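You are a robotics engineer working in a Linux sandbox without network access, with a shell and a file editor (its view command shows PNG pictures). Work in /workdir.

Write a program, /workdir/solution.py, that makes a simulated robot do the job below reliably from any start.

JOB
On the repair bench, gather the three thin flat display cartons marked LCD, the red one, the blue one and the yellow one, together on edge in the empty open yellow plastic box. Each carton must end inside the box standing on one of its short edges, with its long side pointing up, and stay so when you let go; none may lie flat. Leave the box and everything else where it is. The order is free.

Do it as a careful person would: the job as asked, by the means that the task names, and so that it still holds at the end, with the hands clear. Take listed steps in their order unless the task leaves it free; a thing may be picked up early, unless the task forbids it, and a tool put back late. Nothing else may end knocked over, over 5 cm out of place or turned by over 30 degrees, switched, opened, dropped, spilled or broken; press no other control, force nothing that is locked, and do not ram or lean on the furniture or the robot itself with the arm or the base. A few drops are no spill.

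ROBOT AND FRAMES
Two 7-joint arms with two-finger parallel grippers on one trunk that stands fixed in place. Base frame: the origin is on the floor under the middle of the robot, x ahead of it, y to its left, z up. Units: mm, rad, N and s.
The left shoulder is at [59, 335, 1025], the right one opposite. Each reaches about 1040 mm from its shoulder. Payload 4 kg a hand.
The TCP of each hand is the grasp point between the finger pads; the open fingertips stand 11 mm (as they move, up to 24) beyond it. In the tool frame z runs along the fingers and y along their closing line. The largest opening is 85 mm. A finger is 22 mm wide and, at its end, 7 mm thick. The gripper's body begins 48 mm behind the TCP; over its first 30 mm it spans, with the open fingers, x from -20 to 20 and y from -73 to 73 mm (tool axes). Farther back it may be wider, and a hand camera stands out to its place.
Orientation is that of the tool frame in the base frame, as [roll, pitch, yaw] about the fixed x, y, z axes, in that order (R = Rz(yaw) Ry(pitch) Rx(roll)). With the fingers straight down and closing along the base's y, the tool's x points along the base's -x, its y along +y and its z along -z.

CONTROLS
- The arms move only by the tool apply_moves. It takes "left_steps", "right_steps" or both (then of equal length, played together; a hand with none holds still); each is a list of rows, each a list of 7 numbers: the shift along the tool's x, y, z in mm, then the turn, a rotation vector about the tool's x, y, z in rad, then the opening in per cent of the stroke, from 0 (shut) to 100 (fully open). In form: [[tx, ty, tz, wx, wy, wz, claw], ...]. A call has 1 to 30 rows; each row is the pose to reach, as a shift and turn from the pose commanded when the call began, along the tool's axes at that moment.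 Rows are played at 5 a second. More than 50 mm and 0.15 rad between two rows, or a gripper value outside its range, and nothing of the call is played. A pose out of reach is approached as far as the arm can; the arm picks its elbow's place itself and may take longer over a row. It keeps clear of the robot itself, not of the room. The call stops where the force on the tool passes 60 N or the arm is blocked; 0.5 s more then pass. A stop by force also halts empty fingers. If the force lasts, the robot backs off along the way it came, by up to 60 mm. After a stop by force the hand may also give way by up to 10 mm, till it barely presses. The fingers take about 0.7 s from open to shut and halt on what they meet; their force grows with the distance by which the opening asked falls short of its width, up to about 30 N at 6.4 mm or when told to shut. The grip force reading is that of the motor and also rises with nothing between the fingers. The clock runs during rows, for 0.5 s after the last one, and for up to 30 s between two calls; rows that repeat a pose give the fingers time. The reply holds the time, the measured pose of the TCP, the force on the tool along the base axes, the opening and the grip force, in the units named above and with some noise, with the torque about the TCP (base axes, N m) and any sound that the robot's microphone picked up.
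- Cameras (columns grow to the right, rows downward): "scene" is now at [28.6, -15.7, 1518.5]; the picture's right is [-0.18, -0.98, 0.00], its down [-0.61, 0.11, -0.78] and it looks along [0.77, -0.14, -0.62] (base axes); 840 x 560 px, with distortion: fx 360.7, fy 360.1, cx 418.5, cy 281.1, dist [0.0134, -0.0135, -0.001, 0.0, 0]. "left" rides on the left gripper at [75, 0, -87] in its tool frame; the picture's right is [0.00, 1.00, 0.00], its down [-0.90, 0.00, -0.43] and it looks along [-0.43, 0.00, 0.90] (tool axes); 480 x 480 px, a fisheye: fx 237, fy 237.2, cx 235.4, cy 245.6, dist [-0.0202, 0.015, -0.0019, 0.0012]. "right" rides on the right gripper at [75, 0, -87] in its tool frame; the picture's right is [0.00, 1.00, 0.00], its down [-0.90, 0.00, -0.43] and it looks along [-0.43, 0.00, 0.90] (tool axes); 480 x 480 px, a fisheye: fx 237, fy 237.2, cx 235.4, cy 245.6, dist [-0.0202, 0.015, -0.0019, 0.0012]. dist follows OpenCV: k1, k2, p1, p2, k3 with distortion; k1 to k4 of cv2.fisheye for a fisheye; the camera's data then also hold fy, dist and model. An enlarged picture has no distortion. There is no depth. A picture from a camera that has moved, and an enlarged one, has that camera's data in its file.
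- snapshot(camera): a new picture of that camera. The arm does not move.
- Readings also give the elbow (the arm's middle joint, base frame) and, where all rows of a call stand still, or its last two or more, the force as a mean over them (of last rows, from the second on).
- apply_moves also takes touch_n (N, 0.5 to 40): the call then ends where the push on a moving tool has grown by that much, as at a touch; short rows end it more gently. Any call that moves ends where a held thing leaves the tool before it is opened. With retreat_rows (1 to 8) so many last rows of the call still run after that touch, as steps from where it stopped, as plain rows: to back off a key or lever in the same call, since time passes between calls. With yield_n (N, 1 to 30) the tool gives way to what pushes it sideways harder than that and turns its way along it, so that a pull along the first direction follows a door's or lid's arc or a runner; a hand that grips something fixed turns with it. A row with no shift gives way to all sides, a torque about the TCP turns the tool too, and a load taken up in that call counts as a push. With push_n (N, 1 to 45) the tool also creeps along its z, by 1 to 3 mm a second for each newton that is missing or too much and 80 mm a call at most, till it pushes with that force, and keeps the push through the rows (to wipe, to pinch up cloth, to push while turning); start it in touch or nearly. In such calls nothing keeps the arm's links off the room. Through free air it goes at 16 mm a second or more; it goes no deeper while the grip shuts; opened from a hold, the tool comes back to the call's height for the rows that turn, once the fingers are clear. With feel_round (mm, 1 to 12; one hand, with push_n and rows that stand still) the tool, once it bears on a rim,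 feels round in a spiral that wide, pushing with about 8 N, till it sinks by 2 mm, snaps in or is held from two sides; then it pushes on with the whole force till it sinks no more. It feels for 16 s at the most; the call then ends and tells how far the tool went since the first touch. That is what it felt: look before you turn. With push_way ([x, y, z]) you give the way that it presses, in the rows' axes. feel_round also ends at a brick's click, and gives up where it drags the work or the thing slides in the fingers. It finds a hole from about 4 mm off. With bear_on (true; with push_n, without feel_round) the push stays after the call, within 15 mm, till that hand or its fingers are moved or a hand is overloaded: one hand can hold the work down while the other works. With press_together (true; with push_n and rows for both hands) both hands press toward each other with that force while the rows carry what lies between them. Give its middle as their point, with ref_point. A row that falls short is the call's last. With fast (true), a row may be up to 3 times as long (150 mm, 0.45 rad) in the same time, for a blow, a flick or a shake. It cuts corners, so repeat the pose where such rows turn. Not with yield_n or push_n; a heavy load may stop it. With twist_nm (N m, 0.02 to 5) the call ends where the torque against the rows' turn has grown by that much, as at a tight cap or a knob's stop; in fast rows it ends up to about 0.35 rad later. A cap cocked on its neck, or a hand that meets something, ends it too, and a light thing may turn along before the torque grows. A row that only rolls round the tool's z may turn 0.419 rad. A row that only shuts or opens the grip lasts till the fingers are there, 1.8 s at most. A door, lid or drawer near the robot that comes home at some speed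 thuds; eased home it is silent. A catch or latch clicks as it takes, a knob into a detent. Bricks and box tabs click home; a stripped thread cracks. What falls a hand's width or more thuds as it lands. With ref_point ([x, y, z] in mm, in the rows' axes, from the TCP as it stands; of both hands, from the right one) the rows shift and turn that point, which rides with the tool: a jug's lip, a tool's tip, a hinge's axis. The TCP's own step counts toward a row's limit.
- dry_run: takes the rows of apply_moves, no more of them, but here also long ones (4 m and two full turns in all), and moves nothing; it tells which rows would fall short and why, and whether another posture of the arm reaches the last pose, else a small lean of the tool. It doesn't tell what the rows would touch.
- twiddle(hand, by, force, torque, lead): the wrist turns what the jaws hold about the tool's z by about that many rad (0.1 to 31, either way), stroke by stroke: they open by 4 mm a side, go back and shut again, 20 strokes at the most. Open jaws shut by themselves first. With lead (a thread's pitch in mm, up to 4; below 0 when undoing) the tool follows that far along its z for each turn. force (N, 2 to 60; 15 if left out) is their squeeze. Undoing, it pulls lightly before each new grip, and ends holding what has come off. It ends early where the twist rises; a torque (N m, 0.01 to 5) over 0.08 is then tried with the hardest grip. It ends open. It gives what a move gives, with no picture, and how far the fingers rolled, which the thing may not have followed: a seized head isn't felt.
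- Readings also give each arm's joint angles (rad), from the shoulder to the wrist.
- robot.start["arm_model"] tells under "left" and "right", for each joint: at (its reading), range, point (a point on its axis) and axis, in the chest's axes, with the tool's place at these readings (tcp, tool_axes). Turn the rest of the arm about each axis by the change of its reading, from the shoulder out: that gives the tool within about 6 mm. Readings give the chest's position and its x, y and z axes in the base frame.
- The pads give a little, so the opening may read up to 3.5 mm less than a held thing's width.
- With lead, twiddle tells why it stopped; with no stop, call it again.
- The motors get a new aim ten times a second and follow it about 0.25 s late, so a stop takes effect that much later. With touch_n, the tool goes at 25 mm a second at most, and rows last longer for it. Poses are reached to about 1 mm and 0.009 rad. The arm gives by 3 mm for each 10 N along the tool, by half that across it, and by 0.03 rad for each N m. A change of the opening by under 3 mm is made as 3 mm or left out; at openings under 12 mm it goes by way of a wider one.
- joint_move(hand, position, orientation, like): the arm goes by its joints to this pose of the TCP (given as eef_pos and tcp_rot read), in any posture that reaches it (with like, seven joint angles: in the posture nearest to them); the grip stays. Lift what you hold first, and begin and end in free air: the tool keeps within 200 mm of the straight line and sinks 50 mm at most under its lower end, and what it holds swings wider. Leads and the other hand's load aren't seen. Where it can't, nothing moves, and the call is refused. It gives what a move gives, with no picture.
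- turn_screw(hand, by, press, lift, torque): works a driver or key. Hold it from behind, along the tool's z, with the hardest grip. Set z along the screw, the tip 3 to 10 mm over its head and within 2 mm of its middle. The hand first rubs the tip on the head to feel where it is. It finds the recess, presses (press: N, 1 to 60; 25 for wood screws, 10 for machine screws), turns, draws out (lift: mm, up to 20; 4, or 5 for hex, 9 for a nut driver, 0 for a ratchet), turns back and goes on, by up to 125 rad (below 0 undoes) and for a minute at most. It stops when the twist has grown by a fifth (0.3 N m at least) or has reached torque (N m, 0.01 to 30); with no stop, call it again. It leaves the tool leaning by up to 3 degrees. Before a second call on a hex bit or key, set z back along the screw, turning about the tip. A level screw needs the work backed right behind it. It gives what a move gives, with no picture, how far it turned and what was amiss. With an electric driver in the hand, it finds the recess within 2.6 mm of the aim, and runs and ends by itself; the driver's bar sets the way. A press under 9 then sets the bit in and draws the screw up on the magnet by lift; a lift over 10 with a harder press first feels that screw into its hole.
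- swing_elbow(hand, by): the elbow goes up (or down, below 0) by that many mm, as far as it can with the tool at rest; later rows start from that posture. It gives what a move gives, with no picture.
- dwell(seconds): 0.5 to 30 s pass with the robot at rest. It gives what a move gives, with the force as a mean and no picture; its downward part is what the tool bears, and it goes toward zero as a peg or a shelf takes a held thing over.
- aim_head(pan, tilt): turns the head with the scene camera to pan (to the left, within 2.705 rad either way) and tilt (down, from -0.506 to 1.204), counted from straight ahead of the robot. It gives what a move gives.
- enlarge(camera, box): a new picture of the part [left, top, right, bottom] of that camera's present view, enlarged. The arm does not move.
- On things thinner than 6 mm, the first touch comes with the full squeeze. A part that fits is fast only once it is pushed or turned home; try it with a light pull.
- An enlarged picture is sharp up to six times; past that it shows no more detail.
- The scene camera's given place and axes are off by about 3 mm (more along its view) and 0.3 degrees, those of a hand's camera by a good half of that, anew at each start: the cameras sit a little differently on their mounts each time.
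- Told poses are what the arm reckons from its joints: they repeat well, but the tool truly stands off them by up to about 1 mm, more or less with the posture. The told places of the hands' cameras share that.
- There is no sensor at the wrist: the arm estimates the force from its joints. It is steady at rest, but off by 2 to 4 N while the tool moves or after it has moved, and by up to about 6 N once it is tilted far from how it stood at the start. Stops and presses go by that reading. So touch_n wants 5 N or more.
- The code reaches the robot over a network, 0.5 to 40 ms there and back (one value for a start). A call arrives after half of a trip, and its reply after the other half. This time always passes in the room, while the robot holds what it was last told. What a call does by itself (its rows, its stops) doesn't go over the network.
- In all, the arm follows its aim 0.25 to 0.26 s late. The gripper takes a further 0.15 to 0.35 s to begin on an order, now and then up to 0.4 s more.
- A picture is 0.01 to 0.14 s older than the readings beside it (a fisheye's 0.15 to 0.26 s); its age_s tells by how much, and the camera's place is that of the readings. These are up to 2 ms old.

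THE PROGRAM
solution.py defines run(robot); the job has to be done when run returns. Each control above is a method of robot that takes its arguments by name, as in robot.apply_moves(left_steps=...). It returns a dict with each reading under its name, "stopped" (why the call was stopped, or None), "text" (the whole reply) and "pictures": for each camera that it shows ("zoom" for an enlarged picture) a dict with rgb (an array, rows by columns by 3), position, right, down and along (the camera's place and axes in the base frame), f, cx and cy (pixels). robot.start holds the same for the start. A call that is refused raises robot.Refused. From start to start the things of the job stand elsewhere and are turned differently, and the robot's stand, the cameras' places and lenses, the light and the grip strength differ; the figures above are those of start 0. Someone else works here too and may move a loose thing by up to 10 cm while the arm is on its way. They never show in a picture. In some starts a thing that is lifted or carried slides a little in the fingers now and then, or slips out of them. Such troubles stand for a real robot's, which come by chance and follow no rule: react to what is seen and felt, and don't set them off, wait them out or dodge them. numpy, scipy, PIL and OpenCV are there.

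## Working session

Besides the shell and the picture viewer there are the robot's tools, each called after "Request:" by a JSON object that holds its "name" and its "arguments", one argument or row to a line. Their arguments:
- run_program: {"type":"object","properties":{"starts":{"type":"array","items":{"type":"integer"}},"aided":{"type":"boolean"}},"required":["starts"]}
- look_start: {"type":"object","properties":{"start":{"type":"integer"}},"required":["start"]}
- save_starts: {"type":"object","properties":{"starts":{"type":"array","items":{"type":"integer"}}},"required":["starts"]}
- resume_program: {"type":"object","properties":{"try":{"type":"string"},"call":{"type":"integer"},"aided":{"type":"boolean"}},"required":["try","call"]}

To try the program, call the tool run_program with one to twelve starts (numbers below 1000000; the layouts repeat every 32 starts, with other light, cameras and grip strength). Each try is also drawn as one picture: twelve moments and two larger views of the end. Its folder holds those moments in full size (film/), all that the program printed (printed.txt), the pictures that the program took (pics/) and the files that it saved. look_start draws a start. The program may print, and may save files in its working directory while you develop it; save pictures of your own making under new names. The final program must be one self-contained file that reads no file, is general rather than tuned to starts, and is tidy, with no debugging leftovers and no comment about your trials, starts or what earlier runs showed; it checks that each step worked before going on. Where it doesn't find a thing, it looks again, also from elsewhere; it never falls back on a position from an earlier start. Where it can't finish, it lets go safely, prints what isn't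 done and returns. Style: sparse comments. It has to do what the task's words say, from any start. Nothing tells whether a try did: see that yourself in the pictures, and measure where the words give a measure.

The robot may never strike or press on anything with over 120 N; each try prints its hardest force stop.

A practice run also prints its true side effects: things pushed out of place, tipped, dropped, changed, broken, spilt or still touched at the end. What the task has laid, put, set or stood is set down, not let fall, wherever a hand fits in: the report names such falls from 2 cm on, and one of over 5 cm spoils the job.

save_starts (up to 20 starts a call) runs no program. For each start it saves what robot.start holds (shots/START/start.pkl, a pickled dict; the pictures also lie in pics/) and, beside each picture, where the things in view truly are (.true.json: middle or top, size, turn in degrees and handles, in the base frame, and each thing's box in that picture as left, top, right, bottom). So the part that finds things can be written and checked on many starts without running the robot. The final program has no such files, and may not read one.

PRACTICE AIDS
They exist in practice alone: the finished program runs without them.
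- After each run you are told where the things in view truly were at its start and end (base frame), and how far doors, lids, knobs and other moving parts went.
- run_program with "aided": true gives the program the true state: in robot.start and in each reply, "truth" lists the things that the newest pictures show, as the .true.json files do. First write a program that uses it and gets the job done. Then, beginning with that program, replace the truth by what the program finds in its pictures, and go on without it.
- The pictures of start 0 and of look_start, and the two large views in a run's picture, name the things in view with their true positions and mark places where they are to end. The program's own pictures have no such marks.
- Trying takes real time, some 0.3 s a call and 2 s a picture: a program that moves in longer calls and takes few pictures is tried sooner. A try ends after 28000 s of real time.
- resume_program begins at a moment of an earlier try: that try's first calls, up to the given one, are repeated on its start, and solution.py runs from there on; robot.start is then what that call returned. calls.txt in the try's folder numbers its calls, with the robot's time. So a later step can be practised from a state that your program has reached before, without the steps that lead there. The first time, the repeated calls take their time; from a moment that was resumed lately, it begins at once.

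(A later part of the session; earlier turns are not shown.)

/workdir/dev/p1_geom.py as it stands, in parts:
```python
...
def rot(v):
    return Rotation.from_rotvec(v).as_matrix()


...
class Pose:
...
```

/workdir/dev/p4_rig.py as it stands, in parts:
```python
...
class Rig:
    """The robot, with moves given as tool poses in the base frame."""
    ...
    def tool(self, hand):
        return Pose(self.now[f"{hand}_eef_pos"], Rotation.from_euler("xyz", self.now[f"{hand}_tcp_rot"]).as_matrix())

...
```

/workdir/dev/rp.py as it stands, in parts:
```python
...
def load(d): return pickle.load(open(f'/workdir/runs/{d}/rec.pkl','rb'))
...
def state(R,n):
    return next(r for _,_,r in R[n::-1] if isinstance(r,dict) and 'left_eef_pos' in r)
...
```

```bash
cd /workdir; cat dev/p5_job.py; cat dev/p9_dev.py dev/build.py dev/ed.py dev/lg.sh dev/rp.py
```

```text
# ---------------------------------------------------------------- the job

def rest_pose(hand):
    """Out of the head camera's way, with the hand's camera looking across the bench."""
    return Pose([520, 540 * SIDE[hand], 1090], tool_frame(heading(-0.6 * SIDE[hand]), UP, 1.35))


def corners(pose, half, margin=0.0):
    return pose.apply(SIGNS * (half + margin))


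def other(hand):
    return "left" if hand == "right" else "right"


class Job:
    def __init__(self, robot):
        self.rig = Rig(robot)
        self.edge = self.box = None
        self.box_measured = False
        self.clutter = np.zeros((0, 3))
        self.cartons = {}
        self.load = None
        self.tries = dict.fromkeys(COLOURS, 0)

    # ---- what is known of the bench

    def bench(self):
        return [] if self.edge is None else [(self.edge @ Pose([400, 0, -100], FLAT), np.array([400.0, 760, 100]))]

    def things(self, but=None):
        cartons = [(pose, CARTON) for colour, pose in self.cartons.items() if colour != but]
        return cartons + ([] if self.box is None else box_walls(self.box) if self.in_box(but) else [(self.box, BOX)])

    def screens(self, colour):
        """The solids that may hide a carton, and those that it can't be told from."""
        cartons = [(pose, CARTON) for name, pose in self.cartons.items() if name != colour]
        return (cartons, [(self.box, BOX)]) if colour == "yellow" else (cartons + box_walls(self.box), [])

    def box_screens(self):
        cartons = {colour: (pose, CARTON) for colour, pose in self.cartons.items()}
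        yellow = [cartons.pop("yellow")] if "yellow" in cartons else []
        return list(cartons.values()), yellow

    def in_box(self, colour):
        if colour not in self.cartons:
            return False
        points = corners(self.cartons[colour], CARTON)
        foot = points[np.argsort(points[:, 2])[:4]].mean(0)
        return distance(foot, [(self.box, BOX)]) < 0

    def done(self, colour):
        return self.in_box(colour) and is_upright(self.cartons[colour])

    def hand_for(self, colour):
        return "left" if self.cartons[colour].p[1] > np.clip(self.box.p[1], -100, 100) else "right"

    def next_slot(self, colour, hand, grip=None):
        later = [self.hand_for(c) if c in self.cartons else other(hand)
                 for c in COLOURS if c != colour and not self.in_box(c)]
        stood = [pose for c, pose in self.cartons.items() if c != colour and self.in_box(c)]
        return plan_slots(self.box, stood, [hand] + later, grip)[0]

    def beside(self, hand, slot):
        """A pose on the bench next to the box, for a carton on its way to the slot."""
        spot = slot.shifted([max(self.edge.p[0] + 95 - slot.p[0], 0), 0, -BOX_FLOOR])
        while distance(spot.apply(RIM), [(self.box, BOX)]).min() < 45:
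            spot = spot.shifted([0, 10 * SIDE[hand], 0])
        return spot

    def way_to_box(self, hand, carton, slot):
        """Up, then well in over the bench, then upright beside the box."""
        end = self.beside(hand, slot).shifted(14 * UP)
        inward = max(95 - self.edge.inv().apply(carton.p)[0], 0) * self.edge.R[:, 0]
        return [carton.shifted(12 * UP), Pose(carton.p + inward + 40 * UP, carton.toward(end, 0.25).R), end]

    # ---- looking

    def find_carton(self, view, colour):
        area = (self.edge.p[0] - 20, self.edge.p[0] + 400, -720, 720)
        guesses = search(view, colour, CARTON, (FLAT, ON_LONG_EDGE, UPRIGHT), area, [(self.box, BOX)])
        sighting = best_fit([view], colour, CARTON, guesses, ON_BENCH, *self.screens(colour), 0.66)
        return sighting.pose if sighting and distance(sighting.pose.p, [(self.box, BOX)]) > 5 else None

    def find_box(self, view):
        if self.box is not None and self.check_box([view], 22):
            return True
        guesses = search(view, "yellow", BOX, [FLAT], (self.edge.p[0], self.edge.p[0] + 400, -500, 500))
        sighting = best_fit([view], "yellow", BOX, guesses, ON_BENCH, *self.box_screens(), 0.6)
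        if sighting:
            self.box, self.box_measured = sighting.pose, False
        return sighting is not None

    def check_box(self, views, slack):
        """Whether the box is seen near its known place, which is corrected if off by over slack."""
        sighting = fit(views, "yellow", BOX, self.box, ON_BENCH, *self.box_screens())
        note("box", [v.name for v in views], sighting)  # dev
        if sighting.good(0.65, 5.0) and apart(sighting.pose, self.box, BOX) > slack:
            self.box = sighting.pose
        return sighting.good(0.65, 8.0)

    def outlooks(self):
        """Views of the bench's front strip: from the head, then from the hands."""
        x = 720 if self.edge is None else self.edge.p[0]
        yield self.rig.look("scene", corners(Pose([x + 100, 0, BENCH_Z + 30], FLAT), np.array([230, 640, 60])))
        for hand, y in (("left", 100), ("right", -150), ("left", 400), ("right", -400)):
            spot = Pose([x + 130, y, BENCH_Z], FLAT)
            self.travel(hand, plan_outlook(hand, spot.p, self.things(), 430))
            yield self.rig.look(hand, corners(spot, np.array([220, 260, 0])))
            self.park(hand)

    def check_stood(self):
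        """Keep the cartons in the box that still stand as they were left; forget the rest."""
        stood = [colour for colour in self.cartons if self.done(colour)]
        self.cartons = {colour: self.cartons[colour] for colour in stood}
        if stood:
            room = corners(self.box.shifted(55 * UP), np.array([90, 110, 100]))
            views = [self.rig.look(camera, room) for camera in ("scene", "left", "right")]
        for colour in stood:
            sighting = fit(views, colour, CARTON, self.cartons[colour], ON_BENCH, *self.screens(colour))
            note("stood", colour, sighting)  # dev
            if not sighting.good(0.6, 8.0):
                del self.cartons[colour]
            elif apart(sighting.pose, self.cartons[colour], CARTON) > 9:
                self.cartons[colour] = sighting.pose

    def survey(self):
        """Find the edge, the box and the cartons."""
        for hand in SIDE:
            self.park(hand)
        self.check_stood()
        box_seen = False
        for view in self.outlooks():
            self.edge = self.edge or find_edge(view, Pose([720, 0, BENCH_Z], FLAT), 160)
            box_seen = box_seen or (self.edge is not None and self.find_box(view))
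            if self.box is None:
                continue
            for colour in COLOURS:
                pose = None if colour in self.cartons else self.find_carton(view, colour)
                if pose is not None:
                    self.cartons[colour] = pose
            if view.name == "scene":
                self.clutter = find_clutter(view, self.edge, self.things())
            if len(self.cartons) == len(COLOURS):
                break
        note("survey", self)  # dev
        if self.box is None:
            raise Trouble("the box is not to be seen")

    def refit(self, view, colour):
        sighting = fit([view], colour, CARTON, self.cartons[colour], ON_BENCH, *self.screens(colour))
        note("refit", view.name, colour, sighting)  # dev
        return sighting

    def inspect_box(self, hand):
        self.travel(hand, plan_outlook(hand, self.box.p, self.things(), 310))
        view = self.rig.look(hand, corners(self.box, BOX, 40))
        guesses = [self.box] + [self.box @ Pose([x, y, 0], rot_z(np.pi / 2)) for x in (-20, 20) for y in (-20, 20)]
        sighting = best_fit([view], "yellow", BOX, guesses, ON_BENCH, *self.box_screens(), 0.6)
        note("inspect box", sighting)  # dev
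        if sighting and sighting.good(0.6, 3.0):
            self.box, self.box_measured = sighting.pose, True

    def inspect(self, hand, colour):
        """Measure a carton, its neighbours and the edge in front of it from close by."""
        for attempt in range(4):
            carton = self.cartons[colour]
            foot = self.edge.apply(self.edge.inv().apply(carton.p) * [0, 1, 0])
            self.travel(hand, plan_outlook(hand, 0.6 * carton.p + 0.4 * foot, self.things(), 300 + 25 * attempt))
            view = self.rig.look(hand, np.vstack([corners(carton, CARTON, 70), foot - [40, 0, 0]]))
            sighting = self.refit(view, colour)
            if not sighting.good():
                pose = self.find_carton(view, colour)
                if pose is None:
                    raise Trouble(f"the {colour} carton is no longer where it was")
                self.cartons[colour] = pose
                continue
            self.cartons[colour] = sighting.pose
            self.rig.forward[hand] += 0.5 * sighting.forward
            for name in self.cartons:
                if name != colour and not self.in_box(name):
                    neighbour = self.refit(view, name)
                    if neighbour.good(0.7, 3.2):
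                        self.cartons[name] = neighbour.pose
            self.check_box([view], 12)
            edge = find_edge(view, self.edge, 22, self.things())
            note("edge", None if edge is None else edge.p[0] + edge.R[0, 1] * carton.p[1])  # dev
            if edge is not None:
                self.edge = edge
                return
        raise Trouble(f"the {colour} carton and the bench's edge are not clear to see")

    def still_there(self, hand, colour, within):
        """Whether a carton lies where it was last seen, as far as the hand's camera can tell."""
        carton = self.cartons[colour]
        sighting = self.refit(self.rig.look(hand, corners(carton, CARTON, 15)), colour)
        return sighting.good(0.5, 10.0) and apart(sighting.pose, carton, CARTON) < within

    def measure_grip(self, hand, colour, grip):
        """Where the tool now is on the held carton, which may have slid; None if that is unclear."""
        tool = self.rig.tool(hand)
        guess = tool @ grip.inv()
        views = [self.rig.look(camera, corners(guess, CARTON, 25)) for camera in (hand, other(hand), "scene")]
        free, screens = in_plane(tool.R[:, 1]), self.screens(colour)
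        sighting = fit(views, colour, CARTON, guess, free, *screens)
        if not sighting.good(0.7, 5.0):
            slid = [tool @ Pose([x, 0, z], rot_y(turn)) @ grip.inv() for x, z, turn in
                    itertools.product(range(-24, 25, 8), range(-8, 33, 8), np.arange(-0.6, 0.61, 0.06))]
            p, R = np.array([pose.p for pose in slid]), np.array([pose.R for pose in slid])
            score = sum(match(view, colour, CARTON, p, R) for view in views)
            sighting = best_fit(views, colour, CARTON, [guess] + [slid[i] for i in np.argsort(-score)[:4]], free, *screens, 0.55)
        note("held", colour, sighting, sighting and ((sighting.pose.inv() @ tool).p, np.degrees(np.arccos(-(sighting.pose.inv() @ tool).R[1, 2]))))  # dev
        return sighting and sighting.pose.inv() @ tool

    # ---- moving the empty hand

    def reach(self, hand, goal):
        """Go to a pose near by, passing over whatever is in the way."""
        way = plan_route([self.rig.tool(hand), goal], np.zeros(3), hand_spheres(STROKE), self.things(), 22.0, 30.0)
        self.rig.move(hand, way + [goal], shift=45.0, turn=0.12)

    def travel(self, hand, goal, joints=None):
        """Go to a pose in free air by the joints, with the arm raised as far as the way needs."""
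        rig = self.rig
        if norm(rig.tool(hand).p - goal.p) < 3 and norm(rotvec(rig.tool(hand).R.T @ goal.R)) < 0.05:
            return
        start, joints = rig.joints(hand), best_posture(hand, [goal])[1] if joints is None else joints
        solids = self.things() + self.bench()
        wanted = min(60.0, hand_gap([tool_at(hand, start), goal], STROKE, solids) - 4)
        for lift in np.arange(0, 0.7, 0.1):
            middle = (start + joints) / 2 - lift * np.eye(7)[1]
            if hand_gap(joint_path(hand, start, middle) + joint_path(hand, middle, joints), STROKE, solids) > wanted:
                break
        note("travel", lift, wanted) if lift > 0.25 else 0  # dev
        if lift > 0:
            rig.swing(hand, tool_at(hand, middle), middle)
        rig.swing(hand, goal, joints)
        rig.call("dwell", seconds=0.5)

    def park(self, hand):
        self.travel(hand, rest_pose(hand))

    # ---- handling a carton

    def drag(self, hand, colour, plan):
        """Press on a carton with both fingertips and draw it along."""
        rig = self.rig
        _, path, press, rig.claw[hand] = plan
        first = path[0] @ press
        self.reach(hand, first.shifted(60 * UP))
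        rig.move(hand, [first.shifted(16 * UP)], shift=15.0, hold=2)
        if self.still_there(hand, colour, 9):
            rig.follow(hand, [first.shifted(-7 * UP)], shift=3.0, touch_n=5.0)
            rig.call("dwell", seconds=0.5)
            sunk = rig.tool(hand).p[2] - first.p[2]
            if abs(sunk) < 5 and self.still_there(hand, colour, 9):
                rig.follow(hand, [(pose @ press).shifted(sunk * UP) for pose in path], shift=9.0, push_n=10.0)
                self.cartons[colour] = min(path, key=lambda pose: norm((pose @ press).p - rig.tool(hand).p))
        rig.follow(hand, [rig.tool(hand).shifted(z * UP) for z in (10, 22, 70)])

    def pinch(self, hand, colour, grasp, slot):
        """Take hold of a corner; returns the tool's pose on the carton, or None if it didn't work."""
        rig = self.rig
        tool = (grasp.carton @ grasp.grip).shifted(0.7 * UP)
        ready = backed(tool, grip_depth(grasp.grip))
        stops = self.way_to_box(hand, grasp.carton, slot) + [slot.shifted(OVER_RIM * UP), slot]
        merit, joints = plan_posture(hand, ready.shifted(170 * UP), [ready, tool] + [s @ grasp.grip for s in stops])
        note("posture", merit, grasp.grip.p, np.degrees(np.arccos(-grasp.grip.R[1, 2])))  # dev
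        self.travel(hand, ready.shifted(170 * UP), joints)
        rig.claw[hand] = PINCH_OPENING
        for height in (60, 0):
            rig.move(hand, [ready.shifted(height * UP)], shift=25.0, hold=2)
            if not self.still_there(hand, colour, 13):
                break
        else:
            rig.follow(hand, [tool], shift=6.0, touch_n=8.0)
            if norm(rig.tool(hand).p - tool.p) < 4:
                rig.grip(hand, 0.0, 6)
                grip = self.measure_grip(hand, colour, grasp.grip) if rig.holds(hand) else None
                if grip and min(pad_inset(grip)) > 10 and apart(tool @ grip.inv(), grasp.carton, CARTON) < 15:
                    return grip
                rig.grip(hand, PINCH_OPENING, 6)
            rig.move(hand, [ready], shift=15.0)
        rig.move(hand, [ready.shifted(170 * UP)])
        return None

    def carry(self, stops, gap):
        """Bring the held carton through these poses, clear of everything, and see how it then sits."""
        rig, load = self.rig, self.load
        held = load.grip.inv()
        spheres = np.vstack([hand_spheres(24.0), np.column_stack([held.apply(RIM), np.zeros(len(RIM))])])
        tools = [rig.tool(load.hand)] + [stop @ load.grip for stop in stops]
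        way = plan_route(tools, held.p, spheres, self.things(load.colour) + self.bench(), gap, 16.0)
        stopped = rig.follow(load.hand, way, shift=24.0, turn=0.08, hold=2)
        if stopped or not rig.holds(load.hand):
            raise Trouble(f"the {load.colour} carton did not get through ({stopped})")
        load.grip = self.measure_grip(load.hand, load.colour, load.grip) or load.grip

    def land(self, place):
        """Lower the held carton till it bears on the floor at this place; False if it meets something before."""
        rig, load = self.rig, self.load
        tool = place @ load.grip

        def height():
            return rig.tool(load.hand).p[2] - tool.p[2]

        for attempt in range(2):
            if height() > 22 and rig.holds(load.hand):
                rig.follow(load.hand, [tool.shifted(12 * UP)], shift=5.0, touch_n=7.0 + 3 * attempt)
        if height() < 22:
            for depth in (9, 18):
                if rig.holds(load.hand) and (rig.follow(load.hand, [tool.shifted(-depth * UP)], shift=1.5, touch_n=5.0)
                                             or height() > 3 - depth):
                    break
        note("land", height())  # dev
        if not rig.holds(load.hand):
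            raise Trouble(f"the {load.colour} carton has slipped out")
        return height() < 22

    def release(self, place):
        rig, load = self.rig, self.load
        rig.grip(load.hand, RELEASE_OPENING, 7)
        self.cartons[load.colour], self.load = place, None
        tool = rig.tool(load.hand)
        rig.move(load.hand, [backed(tool, grip_depth(load.grip) + 10)], shift=8.0)
        rig.move(load.hand, [backed(tool, 115).shifted(45 * UP)])

    def regrip(self, spot):
        """Stand the carton on the bench for a moment and take a deeper hold."""
        rig, load = self.rig, self.load
        if distance(spot.apply(RIM), self.things(load.colour)).min() < 10:
            return
        rig.follow(load.hand, [spot.shifted(14 * UP) @ load.grip], shift=15.0, turn=0.05)
        if self.land(spot):
            rig.grip(load.hand, RELEASE_OPENING, 7)
            load.grip = corner_grip(np.radians(60), INSETS[0])
            rig.follow(load.hand, [spot @ load.grip], shift=5.0, turn=0.04)
            rig.grip(load.hand, 0.0, 6)

    def set_down(self, slot):
        rig, load = self.rig, self.load
        hand, colour = load.hand, load.colour
        stops = self.way_to_box(hand, self.cartons[colour], slot)
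        self.carry(stops, 14.0)
        if min(pad_inset(load.grip)) < 12:
            self.regrip(self.beside(hand, slot))
        for attempt in range(3):
            self.cartons[colour] = rig.tool(hand) @ load.grip.inv()
            views = [rig.look(camera, corners(self.box, BOX, 30)) for camera in (hand, other(hand), "scene")]
            self.check_box(views, 0 if attempt or not self.box_measured else 9)
            del self.cartons[colour]
            slot = self.next_slot(colour, hand, load.grip)
            above = slot.shifted(OVER_RIM * UP)
            self.carry([above], 12.0)
            rig.follow(hand, [above @ load.grip], shift=10.0, turn=0.04)
            if self.land(slot):
                self.release(slot)
                return
            self.carry([above], 12.0)
        raise Trouble(f"the {colour} carton does not go into the box")

    def stow(self, colour):
        hand = self.hand_for(colour)
        if not self.box_measured:
            self.inspect_box(hand)
        for attempt in range(7):
            self.inspect(hand, colour)
            carton, others = self.cartons[colour], self.things(colour)
            slot = self.next_slot(colour, hand)
            grasp = plan_grasp(hand, carton, self.edge, slot, self.bench() + others)
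            note("grasp", None if grasp is None else grasp.cost)  # dev
            if is_flat(carton) and (grasp is None or grasp.cost > 0.7 + 0.3 * attempt):
                plan = plan_drag(hand, carton, self.edge, slot, self.bench(), others, self.clutter)
                note("drag", None if plan is None else (plan[0], plan[1][-1].p - carton.p, rotvec(plan[1][-1].R @ carton.R.T)[2], len(plan[1]), plan[3]))  # dev
                if plan is not None and (grasp is None or plan[0] < grasp.cost - 0.1):
                    self.drag(hand, colour, plan)
                    continue
            if grasp is None:
                break
            grip = self.pinch(hand, colour, grasp, slot)
            if grip is not None:
                self.load = Load(hand, colour, grip)
                self.cartons[colour] = self.rig.tool(hand) @ grip.inv()
                self.set_down(slot)
                return
        raise Trouble(f"no way was found to take hold of the {colour} carton")

    def let_go(self):
        """After trouble: stand a carton that is still held on the bench, and get the hands clear."""
        rig, load = self.rig, self.load
        if load is not None and rig.holds(load.hand):
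            spot = self.beside(load.hand, Pose([*self.box.p[:2], SLOT_HEIGHT], UPRIGHT))
            while distance(spot.apply(RIM), self.things(load.colour)).min() < 15:
                spot = spot.shifted([0, 15 * SIDE[load.hand], 0])
            self.carry([spot.shifted(16 * UP)], 14.0)
            self.land(spot)
            self.release(spot)
        elif load is not None:
            self.cartons.pop(load.colour, None)
            self.load = None
        for hand in SIDE:
            tool = rig.tool(hand)
            if tool.p[2] < 1040:
                rig.follow(hand, [backed(tool, 70), backed(tool, 70).shifted((1040 - tool.p[2]) * UP)], shift=20.0)


class Load:
    """A carton in a hand; grip is the tool's pose in the carton's frame."""

    def __init__(self, hand, colour, grip):
        self.hand, self.colour, self.grip = hand, colour, grip


def run(robot):
    job = Job(robot)
    job.rig.aim_head()
    for attempt in range(12):
        try:
            job.let_go()
            job.survey()
            todo = [colour for colour in job.cartons if not job.done(colour) and job.tries[colour] < 4]
            if not todo:
                break
            colour = min(todo, key=lambda c: (job.tries[c], norm(job.cartons[c].p - job.box.p)))
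            job.tries[colour] += 1
            job.stow(colour)
        except Trouble as why:
            note("TROUBLE", why)  # dev
            print(f"Looking again: {why}."[:200])
    left = [colour for colour in COLOURS if not job.done(colour)]
    print(f"Not standing in the box: {', '.join(left)}." if left else "All three cartons stand in the box.")


# ---------------------------------------------------------------- dev only
import pickle, time, traceback
np.set_printoptions(precision=1, suppress=True, linewidth=200)
_LOG = []
_REC = []
_TRUTH = [None]


def _fmt(a):
    if isinstance(a, Sighting):
        return "[%s share %.2f n %d spread %.1f fwd %.1f]" % (_fmt(a.pose), a.share, a.count, a.spread, a.forward)
    if isinstance(a, Pose):
        k = int(np.abs(a.R[2]).argmax())
        ax = a.R[:, 0] if k else a.R[:, 1]
        return "%s yaw %.1f up%d tilt %.1f" % (a.p, (np.degrees(np.arctan2(ax[1], ax[0])) + 90) % 180 - 90, k, np.degrees(np.arccos(min(1, abs(a.R[2, k])))))
    if isinstance(a, Job):
        return "edge %s box %s | %s | clutter %d" % (_fmt(a.edge), _fmt(a.box), " | ".join(c + " " + _fmt(p) for c, p in a.cartons.items()), len(a.clutter))
    if isinstance(a, (float, np.floating)):
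        return "%.2f" % a
    if isinstance(a, tuple):
        return "(" + ", ".join(map(_fmt, a)) + ")"
    return str(a)


def note(*a):
    if any(isinstance(x, Sighting) and x.count == 0 for x in a):
        return
    _LOG.append("   # " + " ".join(map(_fmt, a)))


def _truth(reply):
    out = []
    for t in reply.get("truth", []):
        if t["name"] == "display carton":
            out.append("C%s y%.0f t%s" % ([int(v) for v in t["centre"]], (t["yaw"] + 90) % 180 - 90, t.get("tilt")))
        elif t["name"] == "dead cell box":
            out.append("B%s y%.0f" % ([int(v) for v in t["top"]], (t["yaw"] + 90) % 180 - 90))
    return out


class _Spy:
    def __init__(self, robot):
        self.robot, self.start, self.Refused = robot, robot.start, robot.Refused
        self.n, self.seen, self.clock = 0, set(), time.process_time()
        _REC.append(("start", {}, self.pack(robot.start)))

    def pack(self, reply):
        r = dict(reply)
        r["pictures"] = {k: dict(p, rgb=cv2.imencode(".png", p["rgb"])[1]) for k, p in reply.get("pictures", {}).items()}
        return r

    def __getattr__(self, name):
        def call(**k):
            self.n += 1
            cpu = time.process_time() - self.clock
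            try:
                r = getattr(self.robot, name)(**k)
            except self.Refused as why:
                _REC.append((name, k, str(why)))
                _LOG.append("%d %s REFUSED %s" % (self.n, name, why))
                raise
            _REC.append((name, k, self.pack(r)))
            hand = k.get("hand") or ("left" if "left_steps" in k else "right" if "right_steps" in k else None)
            line = "%d %s" % (self.n, name) + (" (cpu %.1f)" % cpu if cpu > 1.5 else "")
            if name == "enlarge":
                line += " %s %s" % (k["camera"], k["box"])
            if hand:
                rows = k.get(hand + "_steps")
                line += " %s%s%s t%.0f p%s F%s op%.1f q%s" % (
                    hand[0], len(rows) if rows else "", "".join(" %s=%s" % (o, k[o]) for o in ("touch_n", "push_n") if o in k), r["time_s"],
                    np.array(r[hand + "_eef_pos"]), np.array(r[hand + "_contact_force"]), r[hand + "_opening"], np.array(r[hand + "_joint angles"]))
            if r.get("stopped"):
                line += " STOP " + str(r["stopped"]).split("; the commanded")[0].replace("the force on the tool changed by as much as was asked", "touch")
            line += "".join(" SHORT %s" % v for key, v in r.items() if "out of reach" in key)
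            line += "".join(" SOUND %s" % v for key, v in r.items() if "sound" in key or "hear" in key)
            now = _truth(r)
            new = [t for t in now if t not in self.seen]
            self.seen.update(now)
            _LOG.append(line + ("\n      T " + " ".join(new) if new else ""))
            self.clock = time.process_time()
            return r
        return call


_run = run


def run(robot):
    t = time.time()
    spy = _Spy(robot)
    try:
        _run(spy)
    except Exception:
        _LOG.append(traceback.format_exc())
        print(traceback.format_exc()[-600:])
    print("calls", spy.n, "real %.0f s" % (time.time() - t))
    open("log.txt", "w").write("\n".join(_LOG) + "\n")
    pickle.dump(_REC, open("rec.pkl", "wb"))
import sys,os
os.chdir(os.path.dirname(os.path.abspath(__file__)))
src=''.join(open(f).read() for f in ('p1_geom.py','p2_vis.py','p3_plan.py','p4_rig.py','p5_job.py'))
dev=src+open('p9_dev.py').read()
final=''.join(l for l in src.splitlines(True) if not l.rstrip().endswith('# dev'))
open('devsol.py','w').write(dev)
open('../solution.py','w').write(final if 'final' in sys.argv else dev)
compile(final,'final','exec');compile(dev,'dev','exec')
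print('built',len(final.splitlines()),'lines')
def sub(f,a,b,n=1):
    s=open(f).read();assert s.count(a)>=1,(f,a);open(f,'w').write(s.replace(a,b) if n==0 else s.replace(a,b,n))
def between(f,a,b,new):
    s=open(f).read();i=s.index(a);j=s.index(b,i) if b else len(s);open(f,'w').write(s[:i]+new+s[j:])
#!/bin/bash
# lg.sh run from to : calls from..to of a log, trimmed
awk -v a=$2 -v b=$3 '/^[0-9]+ /{n=$1} n>=a&&n<=b' /workdir/runs/$1/log.txt | grep -v "^[0-9]* dwell$\|^[0-9]* enlarge" | sed 's/ up2 tilt 0.0//g; s/apply_moves/am/; s/joint_move/jm/; s/stopped in row/row/' | { [ -z "$4" ] && sed 's/ q\[[^]]*\]//; s/ F\[[^]]*\]//' || cat; } | cut -c1-200
import pickle,sys,time,glob,types
exec(''.join(open('/workdir/dev/'+f).read() for f in ('p1_geom.py','p2_vis.py','p3_plan.py','p4_rig.py','p5_job.py','p9_dev.py')))
def note(*a): pass
def load(d): return pickle.load(open(f'/workdir/runs/{d}/rec.pkl','rb'))
def unpack(p): return dict(p,rgb=cv2.imdecode(p['rgb'],1))
def state(R,n):
    return next(r for _,_,r in R[n::-1] if isinstance(r,dict) and 'left_eef_pos' in r)
def view_at(R,n,forward=0.):
    rig=Rig(types.SimpleNamespace(start=state(R,n)));cam=R[n][1]['camera'];p=unpack(R[n][2]['pictures']['zoom'])
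    v=View(cam,p,forward,rig.blockers(cam));v.raw=p['rgb'];return v,rig
def truths(R,n):
    box=None;cs=[]
    for t in R[n][2].get('truth',[]):
        if t['name']=='dead cell box':box=Pose(np.array(t['top'])+[0,0,31],rot_z(np.radians(t['yaw'])))
        if t['name']=='display carton':cs.append(Pose(t['centre'],rot_z(np.radians(t['yaw']))@(UPRIGHT if abs(t['tilt']-90)<20 else FLAT)))
    return box,cs
def draw(v,items,K=1):
    im=cv2.resize(v.raw,None,fx=K,fy=K).copy()
    for pose,half,c in items:
        P=v.project(pose.apply(SIGNS*half))
        for i,j in itertools.combinations(range(8),2):
            if np.abs(SIGNS[i]-SIGNS[j]).sum()==2:cv2.line(im,tuple(((P[i]+.5)*K).astype(int)),tuple(((P[j]+.5)*K).astype(int)),c,1)
    return im
def save(ims,cols=3,size=None,f='/tmp/a.png'):
    h=size or max(i.shape[0] for i in ims);ims=[cv2.resize(i,(int(i.shape[1]*h/i.shape[0]),h),interpolation=cv2.INTER_AREA) for i in ims]
    rows=[np.hstack(ims[i:i+cols]) for i in range(0,len(ims),cols)];w=max(r.shape[1] for r in rows)
    cv2.imwrite(f,np.vstack([np.pad(r,((0,0),(0,w-r.shape[1]),(0,0))) for r in rows])[...,::-1])
```

```bash
cd /workdir/dev; ./lg.sh 010_start12 55 82 x; echo ------; ./lg.sh 010_start9 140 166 x
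```

```text
55 am l5 t97 p[565.6  48.6 812.6] F[1.3 0.6 3.8] op49.1 q[ 1.1  1.4  0.2  2.   2.1  1.5 -1.9]
   # refit left red [[677.9  97.2 812. ] yaw -25.9 share 1.00 n 84 spread 4.9 fwd -0.1]
57 am l9 touch_n=8.0 t99 p[619.5  49.4 812.9] F[0.4 0.3 2.7] op49.1 q[ 1.   1.3  0.2  1.9  2.2  1.4 -1.8]
58 am l6 t102 p[619.4  48.9 812.8] F[0.3 0.5 3.2] op23.7 q[ 1.   1.3  0.2  1.9  2.2  1.4 -1.8]
   # held red [[678.8  98.3 812.7] yaw -26.5 up2 tilt 0.1 share 0.99 n 207 spread 3.1 fwd 0.6] ([-31.1  70.7  -0. ], 63.68)
62 am l20 t106 p[723.8  46.1 933.4] F[0.4 0.3 1.6] op23.7 q[ 0.8  1.   0.1  1.6  1.9  1.1 -1.9]
      T C[763, 93, 890] y-3 t46
63 am l20 t111 p[774.1  73.7 969.1] F[-0.1  0.5  2.2] op23.7 q[ 0.6  0.9 -0.1  1.3  1.5  0.9 -2. ]
      T C[798, 84, 894] y21 t90
   # held red [[800.6  84.3 892.8] yaw 21.1 up1 tilt 2.3 share 0.98 n 120 spread 3.6 fwd 0.2] ([-31.6  75.1  -0. ], 65.89)
67 am l1 t112 p[774.4  73.2 973.9] F[0.2 1.6 0.9] op23.7 q[ 0.6  0.9 -0.1  1.3  1.6  0.9 -2.1]
      T C[802, 84, 899] y21 t90
68 am l16 touch_n=5.0 t115 p[774.9  73.6 959.4] F[1.9 0.6 3.8] op23.7 q[ 0.6  0.9 -0.1  1.3  1.6  0.9 -2.1] STOP row 14 (left hand): touch
      T C[802, 85, 885] y21 t90
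   # land -0.72
69 am l7 t118 p[774.8  73.6 959.4] F[1.7 0.7 3.4] op32.8 q[ 0.6  0.9 -0.1  1.3  1.6  0.9 -2.1]
70 am l5 t119 p[779.2  76.4 937.2] F[ 0.3 -1.5  2.4] op32.8 q[ 0.6  0.9 -0.1  1.3  1.5  0.9 -2. ]
71 am l6 t121 p[779.3  75.6 937.8] F[ 0.  -1.6  3.1] op23.7 q[ 0.6  0.9 -0.1  1.3  1.5  0.9 -2. ]
   # box ['left', 'right', 'scene'] [[786.2 -70.6 835. ] yaw -66.7 share 0.99 n 129 spread 3.3 fwd 1.9]
75 am l17 t126 p[ 801.6  -83.5 1025.9] F[0.8 0.8 1.4] op23.7 q[ 0.6  0.9 -0.3  1.   1.4  0.7 -1.5]
      T C[820, -83, 953] y-3 t90 B[784, -173, 804] y87
      T C[820, -83, 954] y-3 t90
   # held red [[822.  -84.8 952.9] yaw -3.5 up1 tilt 7.6 share 0.91 n 151 spread 3.2 fwd -1.1] ([-30.   69.7  -0. ], 67.48)
79 am l4 t128 p[ 797.4  -83.4 1044.1] F[ 0.1 -0.1  1.8] op23.7 q[ 0.6  0.9 -0.2  1.2  1.6  0.7 -1.8]
      T C[825, -84, 975] y-3 t89
80 am l15 touch_n=7.0 t131 p[798.  -83.4 969.7] F[0.6 0.  0. ] op23.7 q[ 0.7  1.  -0.1  1.2  1.8  0.7 -2.1]
      T C[823, -84, 897] y-3 t90 B[784, -174, 804] y87
81 am l14 touch_n=5.0 t134 p[798.3 -83.2 957.8] F[ 0.9 -0.5  1.7] op23.7 q[ 0.7  1.  -0.1  1.2  1.8  0.7 -2.1] STOP row 14 (left hand): touch
      T C[823, -84, 885] y-4 t90
   # land -0.86
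82 am l7 t137 p[798.3 -83.2 957.8] F[ 0.6 -0.3  1.2] op32.8 q[ 0.7  1.  -0.1  1.2  1.8  0.7 -2.1]
      T C[824, -84, 885] y-4 t90
------
140 am r7 t254 p[ 608.2 -414.5  872.7] F[ 3.9 -0.7  4.9] op49.1 q[-0.8  1.2 -0.2  2.1  1.2 -1.4  1.8]
   # refit right blue [[ 734.5 -396.4  812. ] yaw 58.3 share 0.87 n 60 spread 4.1 fwd 0.0]
142 am r5 t256 p[ 608.6 -415.   812.9] F[3.6 0.2 2.9] op49.1 q[-0.8  1.4 -0.2  2.   1.2 -1.5  1.9]
   # refit right blue [[ 736.6 -394.8  812. ] yaw 56.5 share 0.98 n 82 spread 5.0 fwd -0.2]
144 am r11 touch_n=8.0 t259 p[ 667.  -387.6  812.2] F[ 1.5 -0.4  2.9] op49.1 q[-0.7  1.4 -0.3  1.9  1.1 -1.4  1.8]
145 am r6 t261 p[ 666.7 -387.5  812.8] F[ 2.6 -0.2  2.1] op23.5 q[-0.7  1.4 -0.3  1.9  1.1 -1.4  1.8]
      T C[728, -396, 812] y58 t0
   # held blue [[ 731.6 -396.7  812.9] yaw 58.5 up2 tilt 0.1 share 0.96 n 225 spread 3.1 fwd -0.3] ([-26.1  60.1   0. ], 56.35)
149 am r22 t266 p[ 754.7 -311.8  926.5] F[ 2.7 -0.4  2.2] op23.1 q[-0.5  1.1 -0.8  2.  -0.  -1.2  1.4]
      T C[801, -336, 889] y24 t47
150 am r21 t271 p[ 794.5 -213.   959.6] F[ 2.8 -2.   1.6] op23.5 q[-0.3  1.  -1.1  1.6 -1.1 -1.   1.4]
      T C[830, -216, 885] y-7 t90
   # held blue [[ 833.3 -217.   884.5] yaw -6.7 up1 tilt 0.5 share 0.91 n 138 spread 3.5 fwd 0.2] ([-39.2  75.    0. ], 56.61)
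154 am r2 t272 p[ 782.5 -212.7  973.7] F[ 3.7 -0.5  0.2] op23.5 q[-0.3  1.  -1.1  1.6 -1.1 -1.   1.4]
      T C[818, -217, 899] y-7 t90
155 am r16 touch_n=5.0 t275 p[ 782.3 -212.1  959.3] F[ 2.8 -0.4  3.2] op23.5 q[-0.3  1.  -1.1  1.6 -1.1 -1.   1.4] STOP row 13 (right hand): touch
      T C[818, -216, 885] y-7 t90
   # land -0.72
156 am r7 t278 p[ 782.3 -212.1  959.3] F[ 2.9 -0.5  2.7] op32.3 q[-0.3  1.  -1.1  1.6 -1.1 -1.   1.4]
157 am r6 t280 p[ 794.5 -213.   937.1] F[ 2.  -0.4  4.1] op32.3 q[-0.3  1.  -1.   1.7 -0.9 -1.   1.2]
158 am r6 t282 p[ 794.4 -213.2  937. ] F[ 1.9 -0.4  4.1] op23.5 q[-0.3  1.  -1.   1.7 -0.9 -1.   1.2]
   # box ['right', 'left', 'scene'] [[809.9 -60.7 835. ] yaw -1.7 share 0.99 n 178 spread 2.6 fwd 1.6]
162 am r13 t284 p[ 794.5 -152.2 1020.4] F[ 2.6 -2.2  2.2] op0.0 q[-0.1  0.9 -1.1  1.5 -1.1 -1.1  1.4] STOP row 8 (right hand): the held thing left the tool
      T C[581, -171, 630] y4 t85
   # TROUBLE the blue carton did not get through (row 8 (right hand): the held thing left the tool; the commanded pose is now the measured one)
163 am r5 t286 p[ 734.  -144.2 1074.9] F[ 2.3 -1.4 -0.1] op0.0 q[-0.2  0.8 -1.1  1.6 -1.3 -1.2  1.4] SOUND thud
      T C[157, -219, 46] y30 t24
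164 jm r t290 p[ 750.  -364.2 1002.1] F[2.6 0.2 1.5] op0.0 q[-0.7  0.7 -0.8  1.7 -1.2  0.1  1.8]
165 jm r t295 p[ 519.9 -539.9 1090.3] F[4.8 0.5 0.3] op0.0 q[-1.3  0.6 -0.4  1.8 -1.2  1.3  2.3]
```

```bash
cd /workdir/dev; cat > /tmp/rows.py <<'E'
import sys
exec(open('/workdir/dev/rp.py').read())
R=load(sys.argv[1])
for n in map(int,sys.argv[2:]):
    name,k,r=R[n];hand='left' if 'left_steps' in k else 'right'
    t=Rig(types.SimpleNamespace(start=state(R,n-1))).tool(hand)
    print(n,name,hand,t.p)
    for row in k[hand+'_steps']:
        q=t@Pose(row[:3],rot(row[3:6]));print('  ',q.p,np.round(q.R[:,2]*100),row[6])
    print(r['text'][:900])
E
python3 /tmp/rows.py 010_start12 75; python3 /tmp/rows.py 010_start9 162
```

```text
75 apply_moves left [779.3  75.6 937.8]
   [779.3  75.6 958.7] [ 81.  31. -50.] 0.0
   [779.3  75.6 979.5] [ 81.  31. -50.] 0.0
   [780.9  63.3 995.5] [ 82.  28. -50.] 0.0
   [ 782.4   51.1 1011.5] [ 83.  26. -50.] 0.0
   [ 784.    38.8 1019.5] [ 83.  23. -50.] 0.0
   [ 785.7   26.5 1019.5] [ 84.  20. -50.] 0.0
   [ 787.3   14.3 1019.6] [ 85.  17. -50.] 0.0
   [ 789.     2.  1019.5] [ 85.  15. -50.] 0.0
   [ 790.7  -10.2 1019.5] [ 86.  12. -50.] 0.0
   [ 792.5  -22.4 1019.5] [ 86.   9. -50.] 0.0
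   [ 794.3  -34.6 1019.5] [ 86.   6. -50.] 0.0
   [ 796.1  -46.9 1019.5] [ 87.   3. -50.] 0.0
   [ 797.9  -59.1 1019.5] [ 87.   0. -50.] 0.0
   [ 799.7  -71.3 1019.7] [ 87.  -2. -50.] 0.0
   [ 801.6  -83.6 1026.5] [ 86.  -5. -50.] 0.0
   [ 801.6  -83.6 1026.5] [ 86.  -5. -50.] 0.0
   [ 801.6  -83.6 1026.5] [ 86.  -5. -50.] 0.0
time_s: 125.9
left_eef_pos: [801.6, -83.5, 1025.9]
left_tcp_rot: [3.14, -1.045, -0.059]
left_contact_force: [0.8, 0.8, 1.4]
left_mean force: [1.0, 0.52, 1.53]
left_ft_torque: [-0.13, 0.6, 0.16]
left_opening: 23.7
left_finger_force: 24.5
left_joint angles: [0.572, 0.902, -0.284, 1.044, 1.4, 0.717, -1.506]
left_elbow: [339.9, 155.9, 1286.8]
right_eef_pos: [520.2, -539.8, 1089.9]
right_tcp_rot: [3.128, -1.352, 0.614]
right_contact_force: [0.7, 2.1, 3.6]
right_mean force: [0.73, 2.13, 3.62]
right_ft_torque: [-0.48, 0.22, -0.1]
right_opening: 85.2
right_finger_force: 0.0
right_joint angles: [-1.316, 0.579, -0.361, 1.827, -1.248, 1.304, 2.335]
right_elbow: [112.0, -553.0, 1377.7]
left joints allow a turn about the tool's z of: [4.538, -1.571]
chest position: [0.0, 0.0, 1024.8]
chest axes: [[1.0, 0.0, 0.0], [0.0, 1.0, 0.0], [0.0, 0.0, 1.0]]
head pan, tilt: [-0.002, 0.721]
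162 apply_moves right [ 794.4 -213.2  937. ]
   [ 794.4 -213.2  950.3] [ 86. -11. -50.] 0.0
   [ 794.4 -213.2  963.5] [ 86. -11. -50.] 0.0
   [ 794.4 -202.1  979.5] [ 86. -11. -50.] 0.0
   [ 794.5 -191.   995.5] [ 86. -11. -50.] 0.0
   [ 794.5 -179.9 1011.5] [ 86. -11. -50.] 0.0
   [ 794.6 -168.8 1019.5] [ 86. -11. -50.] 0.0
   [ 794.6 -157.7 1019.5] [ 86. -11. -50.] 0.0
   [ 794.6 -146.6 1019.5] [ 86. -11. -50.] 0.0
   [ 794.7 -135.5 1019.5] [ 86. -11. -50.] 0.0
   [ 794.7 -124.5 1019.5] [ 86. -11. -50.] 0.0
   [ 794.8 -113.4 1026.5] [ 86. -11. -50.] 0.0
   [ 794.8 -113.4 1026.5] [ 86. -11. -50.] 0.0
   [ 794.8 -113.4 1026.5] [ 86. -11. -50.] 0.0
time_s: 284.5
left_eef_pos: [520.0, 540.0, 1090.3]
left_tcp_rot: [-3.128, -1.348, -0.609]
left_contact_force: [2.6, 2.8, 3.0]
left_ft_torque: [0.11, 0.42, -0.67]
left_opening: 49.1
left_finger_force: 0.1
left_joint angles: [-1.319, 0.576, -0.367, 1.829, -1.248, 1.297, 2.332]
left_elbow: [111.1, 550.9, 1378.8]
right_eef_pos: [794.5, -152.2, 1020.4]
right_tcp_rot: [3.14, -1.046, -0.124]
right_contact_force: [2.6, -2.2, 2.2]
right_ft_torque: [0.31, 0.71, -0.14]
right_opening: 0.0
right_finger_force: 23.8
right_joint angles: [-0.129, 0.937, -1.077, 1.504, -1.138, -1.091, 1.426]
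right_elbow: [392.1, -381.8, 1277.8]
right joints allow a turn about the tool's z of: [5.934, -1.745]
chest position: [0.1, -0.1, 1024.7]
chest axes: [[1.0, -0.0001, 0.0], [0.0001, 1.0, 0.0], [0.0, 0.0, 1.0]]
head pan, tilt: [0.0, 0.721]
stopped in row 8 (right hand): the held thing left the tool; the commanded pose i
```

```bash
cd /workdir/runs; for d in 010_*; do echo == $d; grep -E "# held|# land|TROUBLE|SOUND" $d/log.txt | sed -E 's/.*# held ([a-z]+) .*share ([0-9.]+) n.*\(\[(.*)\], (.*)\)/\1 s\2 [\3] \4/' | sed 's/ *-\?0\. *\]/]/' | cut -c1-70 | tr '\n' ';' | cut -c1-1100; echo; done
```

```text
== 010_start10
   # TROUBLE no way was found to take hold of the red carton;blue s0.63 [-30.7  59.1] 71.99;blue s0.88 [-31.8  59.1] 71.91;blue s0.75 [-30.8  58.7] 71.86;   # land -3.49;yellow s0.96 [-27.5  53.7] 55.72;yellow s0.98 [-27.   52.1] 56.03;yellow s0.96 [-27.6  52.6] 55.81;   # land -0.90;red s0.94 [-25.6  57.9] 56.34;red s0.80 [-25.6  56.6] 56.00;red s0.77 [-26.1  58.1] 56.12;   # land -1.44;

== 010_start11
red s0.96 [-27.6  59.5] 56.91;red s0.99 [-27.3  65.4] 59.30;red s0.99 [-26.6  64.9] 59.18;   # land -1.08;blue s0.99 [-26.   59.9] 55.97;blue s0.99 [-26.8  60.8] 58.54;blue s0.99 [-26.3  63.2] 59.05;   # land -0.01;yellow s0.94 [-29.1  53.1] 71.71;yellow s0.98 [-27.1  58.1] 75.65;yellow s0.94 [-26.9  57.6] 75.62;   # land -0.68;

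== 010_start12
red s0.99 [-31.1  70.7] 63.68;red s0.98 [-31.6  75.1] 65.89;   # land -0.72;red s0.91 [-30.   69.7] 67.48;   # land -0.86;blue s0.94 [-27.   53.5] 56.22;blue s0.97 [-27.3  51.4] 56.39;blue s0.97 [-26.6  51.2] 56.26;   # land -0.16;yellow s0.92 [-29.1  50.3] 72.28;yellow s0.96 [-24.7  58.] 77.91;yellow s0.98 [-24.3  58.3] 77.66;   # land 0.31;red s0.94 [-24.5  51.9] 56.23;red s0.96 [-24.6  52.1] 56.13;red s0.98 [-24.6  52.4] 55.92;   # land 0.55;

== 010_start13
blue s0.75 [-30.3  67.] 72.08;blue s0.83 [-31.1  68.] 72.13;blue s0.75 [-30.1  66.5] 71.71;   # land -1.04;red s0.87 [-28.   63.5] 55.47;red s0.69 [-28.7  65.1] 55.74;red s0.72 [-28.4  64.4] 55.56;   # land -1.43;yellow s0.68 [-28.7  66.] 56.78;yellow s0.74 [-28.6  66.2] 55.76;yellow s0.72 [-30.2  66.8] 55.76;   # land -3.10;

== 010_start14
red s0.92 [-28.8  50.] 71.73;red s0.93 [-29.9  47.] 71.71;red s0.95 [-29.7  47.4] 71.68;   # land -1.01;blue s0.69 [-25.6  57.4] 47.82;blue s0.83 [-25.3  55.2] 47.88;blue s0.95 [-26.   54.7] 47.67;   # land -1.25;   # TROUBLE no way was found to take hold of the yellow carton;   # TROUBLE no way was found to take hold of the yellow carton;   # TROUBLE no way was found to take hold of the yellow carton;   # TROUBLE no way was found to take hold of the yellow carton;

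== 010_start2
red s0.78 [-26.8  54.4] 56.35;red s0.78 [-26.2  54.9] 56.51;red s0.84 [-27.2  59.6] 57.46;   # land -1.82;   # TROUBLE no way was found to take hold of the blue carton;yellow s0.73 [-28.6  52.7] 64.64;yellow s0.89 [-27.2  59.5] 66.62;yellow s0.89 [-28.5  60.4] 66.39;   # land -1.32;   # TROUBLE no way was found to take hold of the blue carton;   # TROUBLE no way was found to take hold of the blue carton;   # TROUBLE no way was found to take hold of the blue carton;

== 010_start3
red s0.91 [-28.9  66.6] 63.58;red s0.99 [-28.8  68.] 63.59;red s0.99 [-28.3  67.3] 63.73;   # land -2.66;blue s0.92 [-26.1  54.8] 56.04;blue s0.60 [-60.  76.] 56.51;   # land 0.68;blue s0.85 [-29.3  53.1] 59.90;   # land -0.57;yellow s0.96 [-26.1  61.2] 55.89;yellow s0.99 [-26.4  61.2] 55.98;yellow s0.99 [-27.8  61.8] 55.69;   # land -2.55;

== 010_start4
   # TROUBLE no way was found to take hold of the red carton;blue s0.74 [-25.9  58.2] 63.74;blue s0.84 [-26.9  57.1] 63.99;blue s0.82 [-26.9  57.1] 63.81;   # land -1.53;   # TROUBLE no way was found to take hold of the yellow carton;   # TROUBLE no way was found to take hold of the red carton;   # TROUBLE no way was found to take hold of the yellow carton;   # TROUBLE no way was found to take hold of the red carton;   # TROUBLE no way was found to take hold of the yellow carton;   # TROUBLE no way was found to take hold of the red carton;   # TROUBLE no way was found to take hold of the yellow carton;

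== 010_start5
   # TROUBLE no way was found to take hold of the red carton;blue s0.92 [-25.8  59.] 56.20;blue s0.97 [-26.   58.5] 56.07;blue s0.81 [-26.   62.3] 56.93;   # land 5.64;   # TROUBLE no way was found to take hold of the yellow carton;red s0.97 [-24.4  59.] 55.49;red s0.95 [-24.2  58.9] 55.41;red s0.93 [-24.4  58.8] 55.46;   # land -0.18;   # TROUBLE no way was found to take hold of the yellow carton;   # TROUBLE no way was found to take hold of the yellow carton;   # TROUBLE no way was found to take hold of the yellow carton;

== 010_start6
red s0.80 [-29.   51.1] 64.22;red s0.95 [-30.3  55.8] 69.40;red s0.90 [-30.1  55.] 69.20;   # land -0.52;blue s0.88 [-30.3  63.4] 72.92;blue s0.79 [-31.4  64.] 71.89;blue s0.73 [-29.5  63.5] 71.62;   # land -1.18;yellow s0.83 [-26.3  51.9] 56.59;yellow s0.99 [-26.6  51.5] 56.39;yellow s0.99 [-27.4  52.2] 56.10;   # land -0.94;

== 010_start7
red s0.97 [-29.4  53.1] 63.99;red s0.88 [-29.6  55.7] 66.35;red s0.88 [-29.9  56.2] 66.30;   # land 0.23;blue s0.95 [-29.7  58.2] 71.86;blue s0.92 [-30.   60.2] 73.80;blue s0.83 [-28.4  59.2] 73.69;   # land -0.63;   # TROUBLE no way was found to take hold of the yellow carton;   # TROUBLE no way was found to take hold of the yellow carton;   # TROUBLE no way was found to take hold of the yellow carton;   # TROUBLE no way was found to take hold of the yellow carton;

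== 010_start9
   # TROUBLE no way was found to take hold of the red carton;blue s0.96 [-26.1  60.1] 56.35;blue s0.91 [-39.2  75.] 56.61;   # land -0.72;   # TROUBLE the blue carton did not get through (stopped in row 8 (ri;163 apply_moves r5 t286 p[ 734.  -144.2 1074.9] F[ 2.3 -1.4 -0.1] op0.;   # TROUBLE no way was found to take hold of the yellow carton;   # TROUBLE no way was found to take hold of the red carton;   # TROUBLE the blue carton is no longer where it was;yellow s0.97 [-24.7  54.7] 56.13;yellow s0.96 [-25.   52.1] 56.33;yellow s0.95 [-25.4  52.9] 56.16;   # land 7.12;   # TROUBLE no way was found to take hold of the red carton;   # TROUBLE the blue carton is no longer where it was;   # TROUBLE no way was found to take hold of the red carton;   # TROUBLE the blue carton is no longer where it was;
```

```bash
cd /workdir/runs; ls 010_start9 010_start9/film; for d in 010_start2 010_start4 010_start5 010_start7 010_start14; do echo == $d; grep -B1 -A1 -E "# refit" $d/log.txt | awk '/^[0-9]+ enlarge/{n=$1} /# refit/{print n, $0}' | grep -E "share 0\.[0-6]" | head -5 | cut -c1-150; done
```

```text
010_start9:
calls.txt
film
film.png
log.txt
pics
printed.txt
rec.pkl
solution.py

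010_start9/film:
00_0s.png
01_52s.png
02_100s.png
03_144s.png
04_227s.png
05_361s.png
06_562s.png
07_739s.png
08_912s.png
09_1069s.png
10_1322s.png
11_1562s.png
== 010_start2
33    # refit left red [[730.1 160.2 812. ] yaw 79.9 up2 tilt 0.0 share 0.69 n 58 spread 5.3 fwd 0.0]
86    # refit right blue [[ 758.7 -488.3  812. ] yaw 28.8 up2 tilt 0.0 share 0.45 n 38 spread 7.7 fwd -0.2]
98    # refit right blue [[ 753.2 -490.   812. ] yaw 32.8 up2 tilt 0.0 share 0.48 n 40 spread 6.9 fwd -0.1]
110    # refit right blue [[ 754.6 -489.8  812. ] yaw 32.1 up2 tilt 0.0 share 0.49 n 41 spread 6.9 fwd -0.0]
122    # refit right blue [[ 753.3 -490.2  812. ] yaw 33.2 up2 tilt 0.0 share 0.48 n 40 spread 6.8 fwd -0.0]
== 010_start4
33    # refit left red [[720.2 138.1 812. ] yaw 31.5 up2 tilt 0.0 share 0.56 n 32 spread 4.3 fwd 0.0]
35    # refit left red [[885.5 165.3 812. ] yaw 28.0 up2 tilt 0.0 share 0.43 n 36 spread 13.9 fwd -0.6]
61    # refit left red [[717.2 184.5 812. ] yaw 45.3 up2 tilt 0.0 share 0.48 n 28 spread 4.2 fwd 0.0]
73    # refit left red [[717.4 184.6 812. ] yaw 45.3 up2 tilt 0.0 share 0.57 n 34 spread 4.2 fwd 0.0]
75    # refit left red [[754.6 185.7 812. ] yaw 32.7 up2 tilt 0.0 share 0.43 n 36 spread 6.8 fwd -0.1]
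== 010_start5
34    # refit left red [[786.6  67.6 812. ] yaw -77.3 up2 tilt 0.0 share 0.57 n 48 spread 6.1 fwd -0.0]
47    # refit left red [[787.5  66.3 812. ] yaw -75.8 up2 tilt 0.0 share 0.55 n 46 spread 6.5 fwd 0.0]
60    # refit left red [[786.9  67.  812. ] yaw -76.5 up2 tilt 0.0 share 0.57 n 48 spread 6.5 fwd -0.2]
73    # refit left red [[786.5  67.7 812. ] yaw -76.8 up2 tilt 0.0 share 0.58 n 49 spread 6.3 fwd 0.1]
86    # refit left red [[786.3  67.4 812. ] yaw -76.5 up2 tilt 0.0 share 0.57 n 48 spread 6.4 fwd -0.2]
== 010_start7
32    # refit left red [[723.8 177.8 812. ] yaw -80.7 up2 tilt 0.0 share 0.58 n 39 spread 4.1 fwd 0.0]
142    # refit left yellow [[737.9 285.8 812. ] yaw 24.9 up2 tilt 0.0 share 0.37 n 31 spread 6.1 fwd -0.1]
156    # refit left yellow [[738.3 280.1 812. ] yaw 32.8 up2 tilt 0.0 share 0.46 n 39 spread 7.3 fwd -0.2]
170    # refit left yellow [[711.1 266.7 812. ] yaw 54.2 up2 tilt 0.0 share 0.48 n 40 spread 5.2 fwd 0.0]
184    # refit left yellow [[740.7 282.1 812. ] yaw 29.6 up2 tilt 0.0 share 0.40 n 34 spread 7.3 fwd -0.1]
== 010_start14
67    # refit right yellow [[850.5 260.1 812. ] yaw 16.8 up2 tilt 0.0 share 0.57 n 4 spread 60.0 fwd -0.0]
136    # refit left yellow [[768.2 221.2 812. ] yaw 39.2 up2 tilt 0.0 share 0.66 n 41 spread 4.2 fwd 0.1]
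148    # refit left yellow [[768.4 220.7 812. ] yaw 39.0 up2 tilt 0.0 share 0.66 n 40 spread 4.2 fwd 0.1]
160    # refit left yellow [[766.4 220.3 812. ] yaw 38.1 up2 tilt 0.0 share 0.59 n 37 spread 4.3 fwd 0.1]
172    # refit left yellow [[768.2 221.  812. ] yaw 38.9 up2 tilt 0.0 share 0.63 n 41 spread 4.2 fwd 0.0]
```

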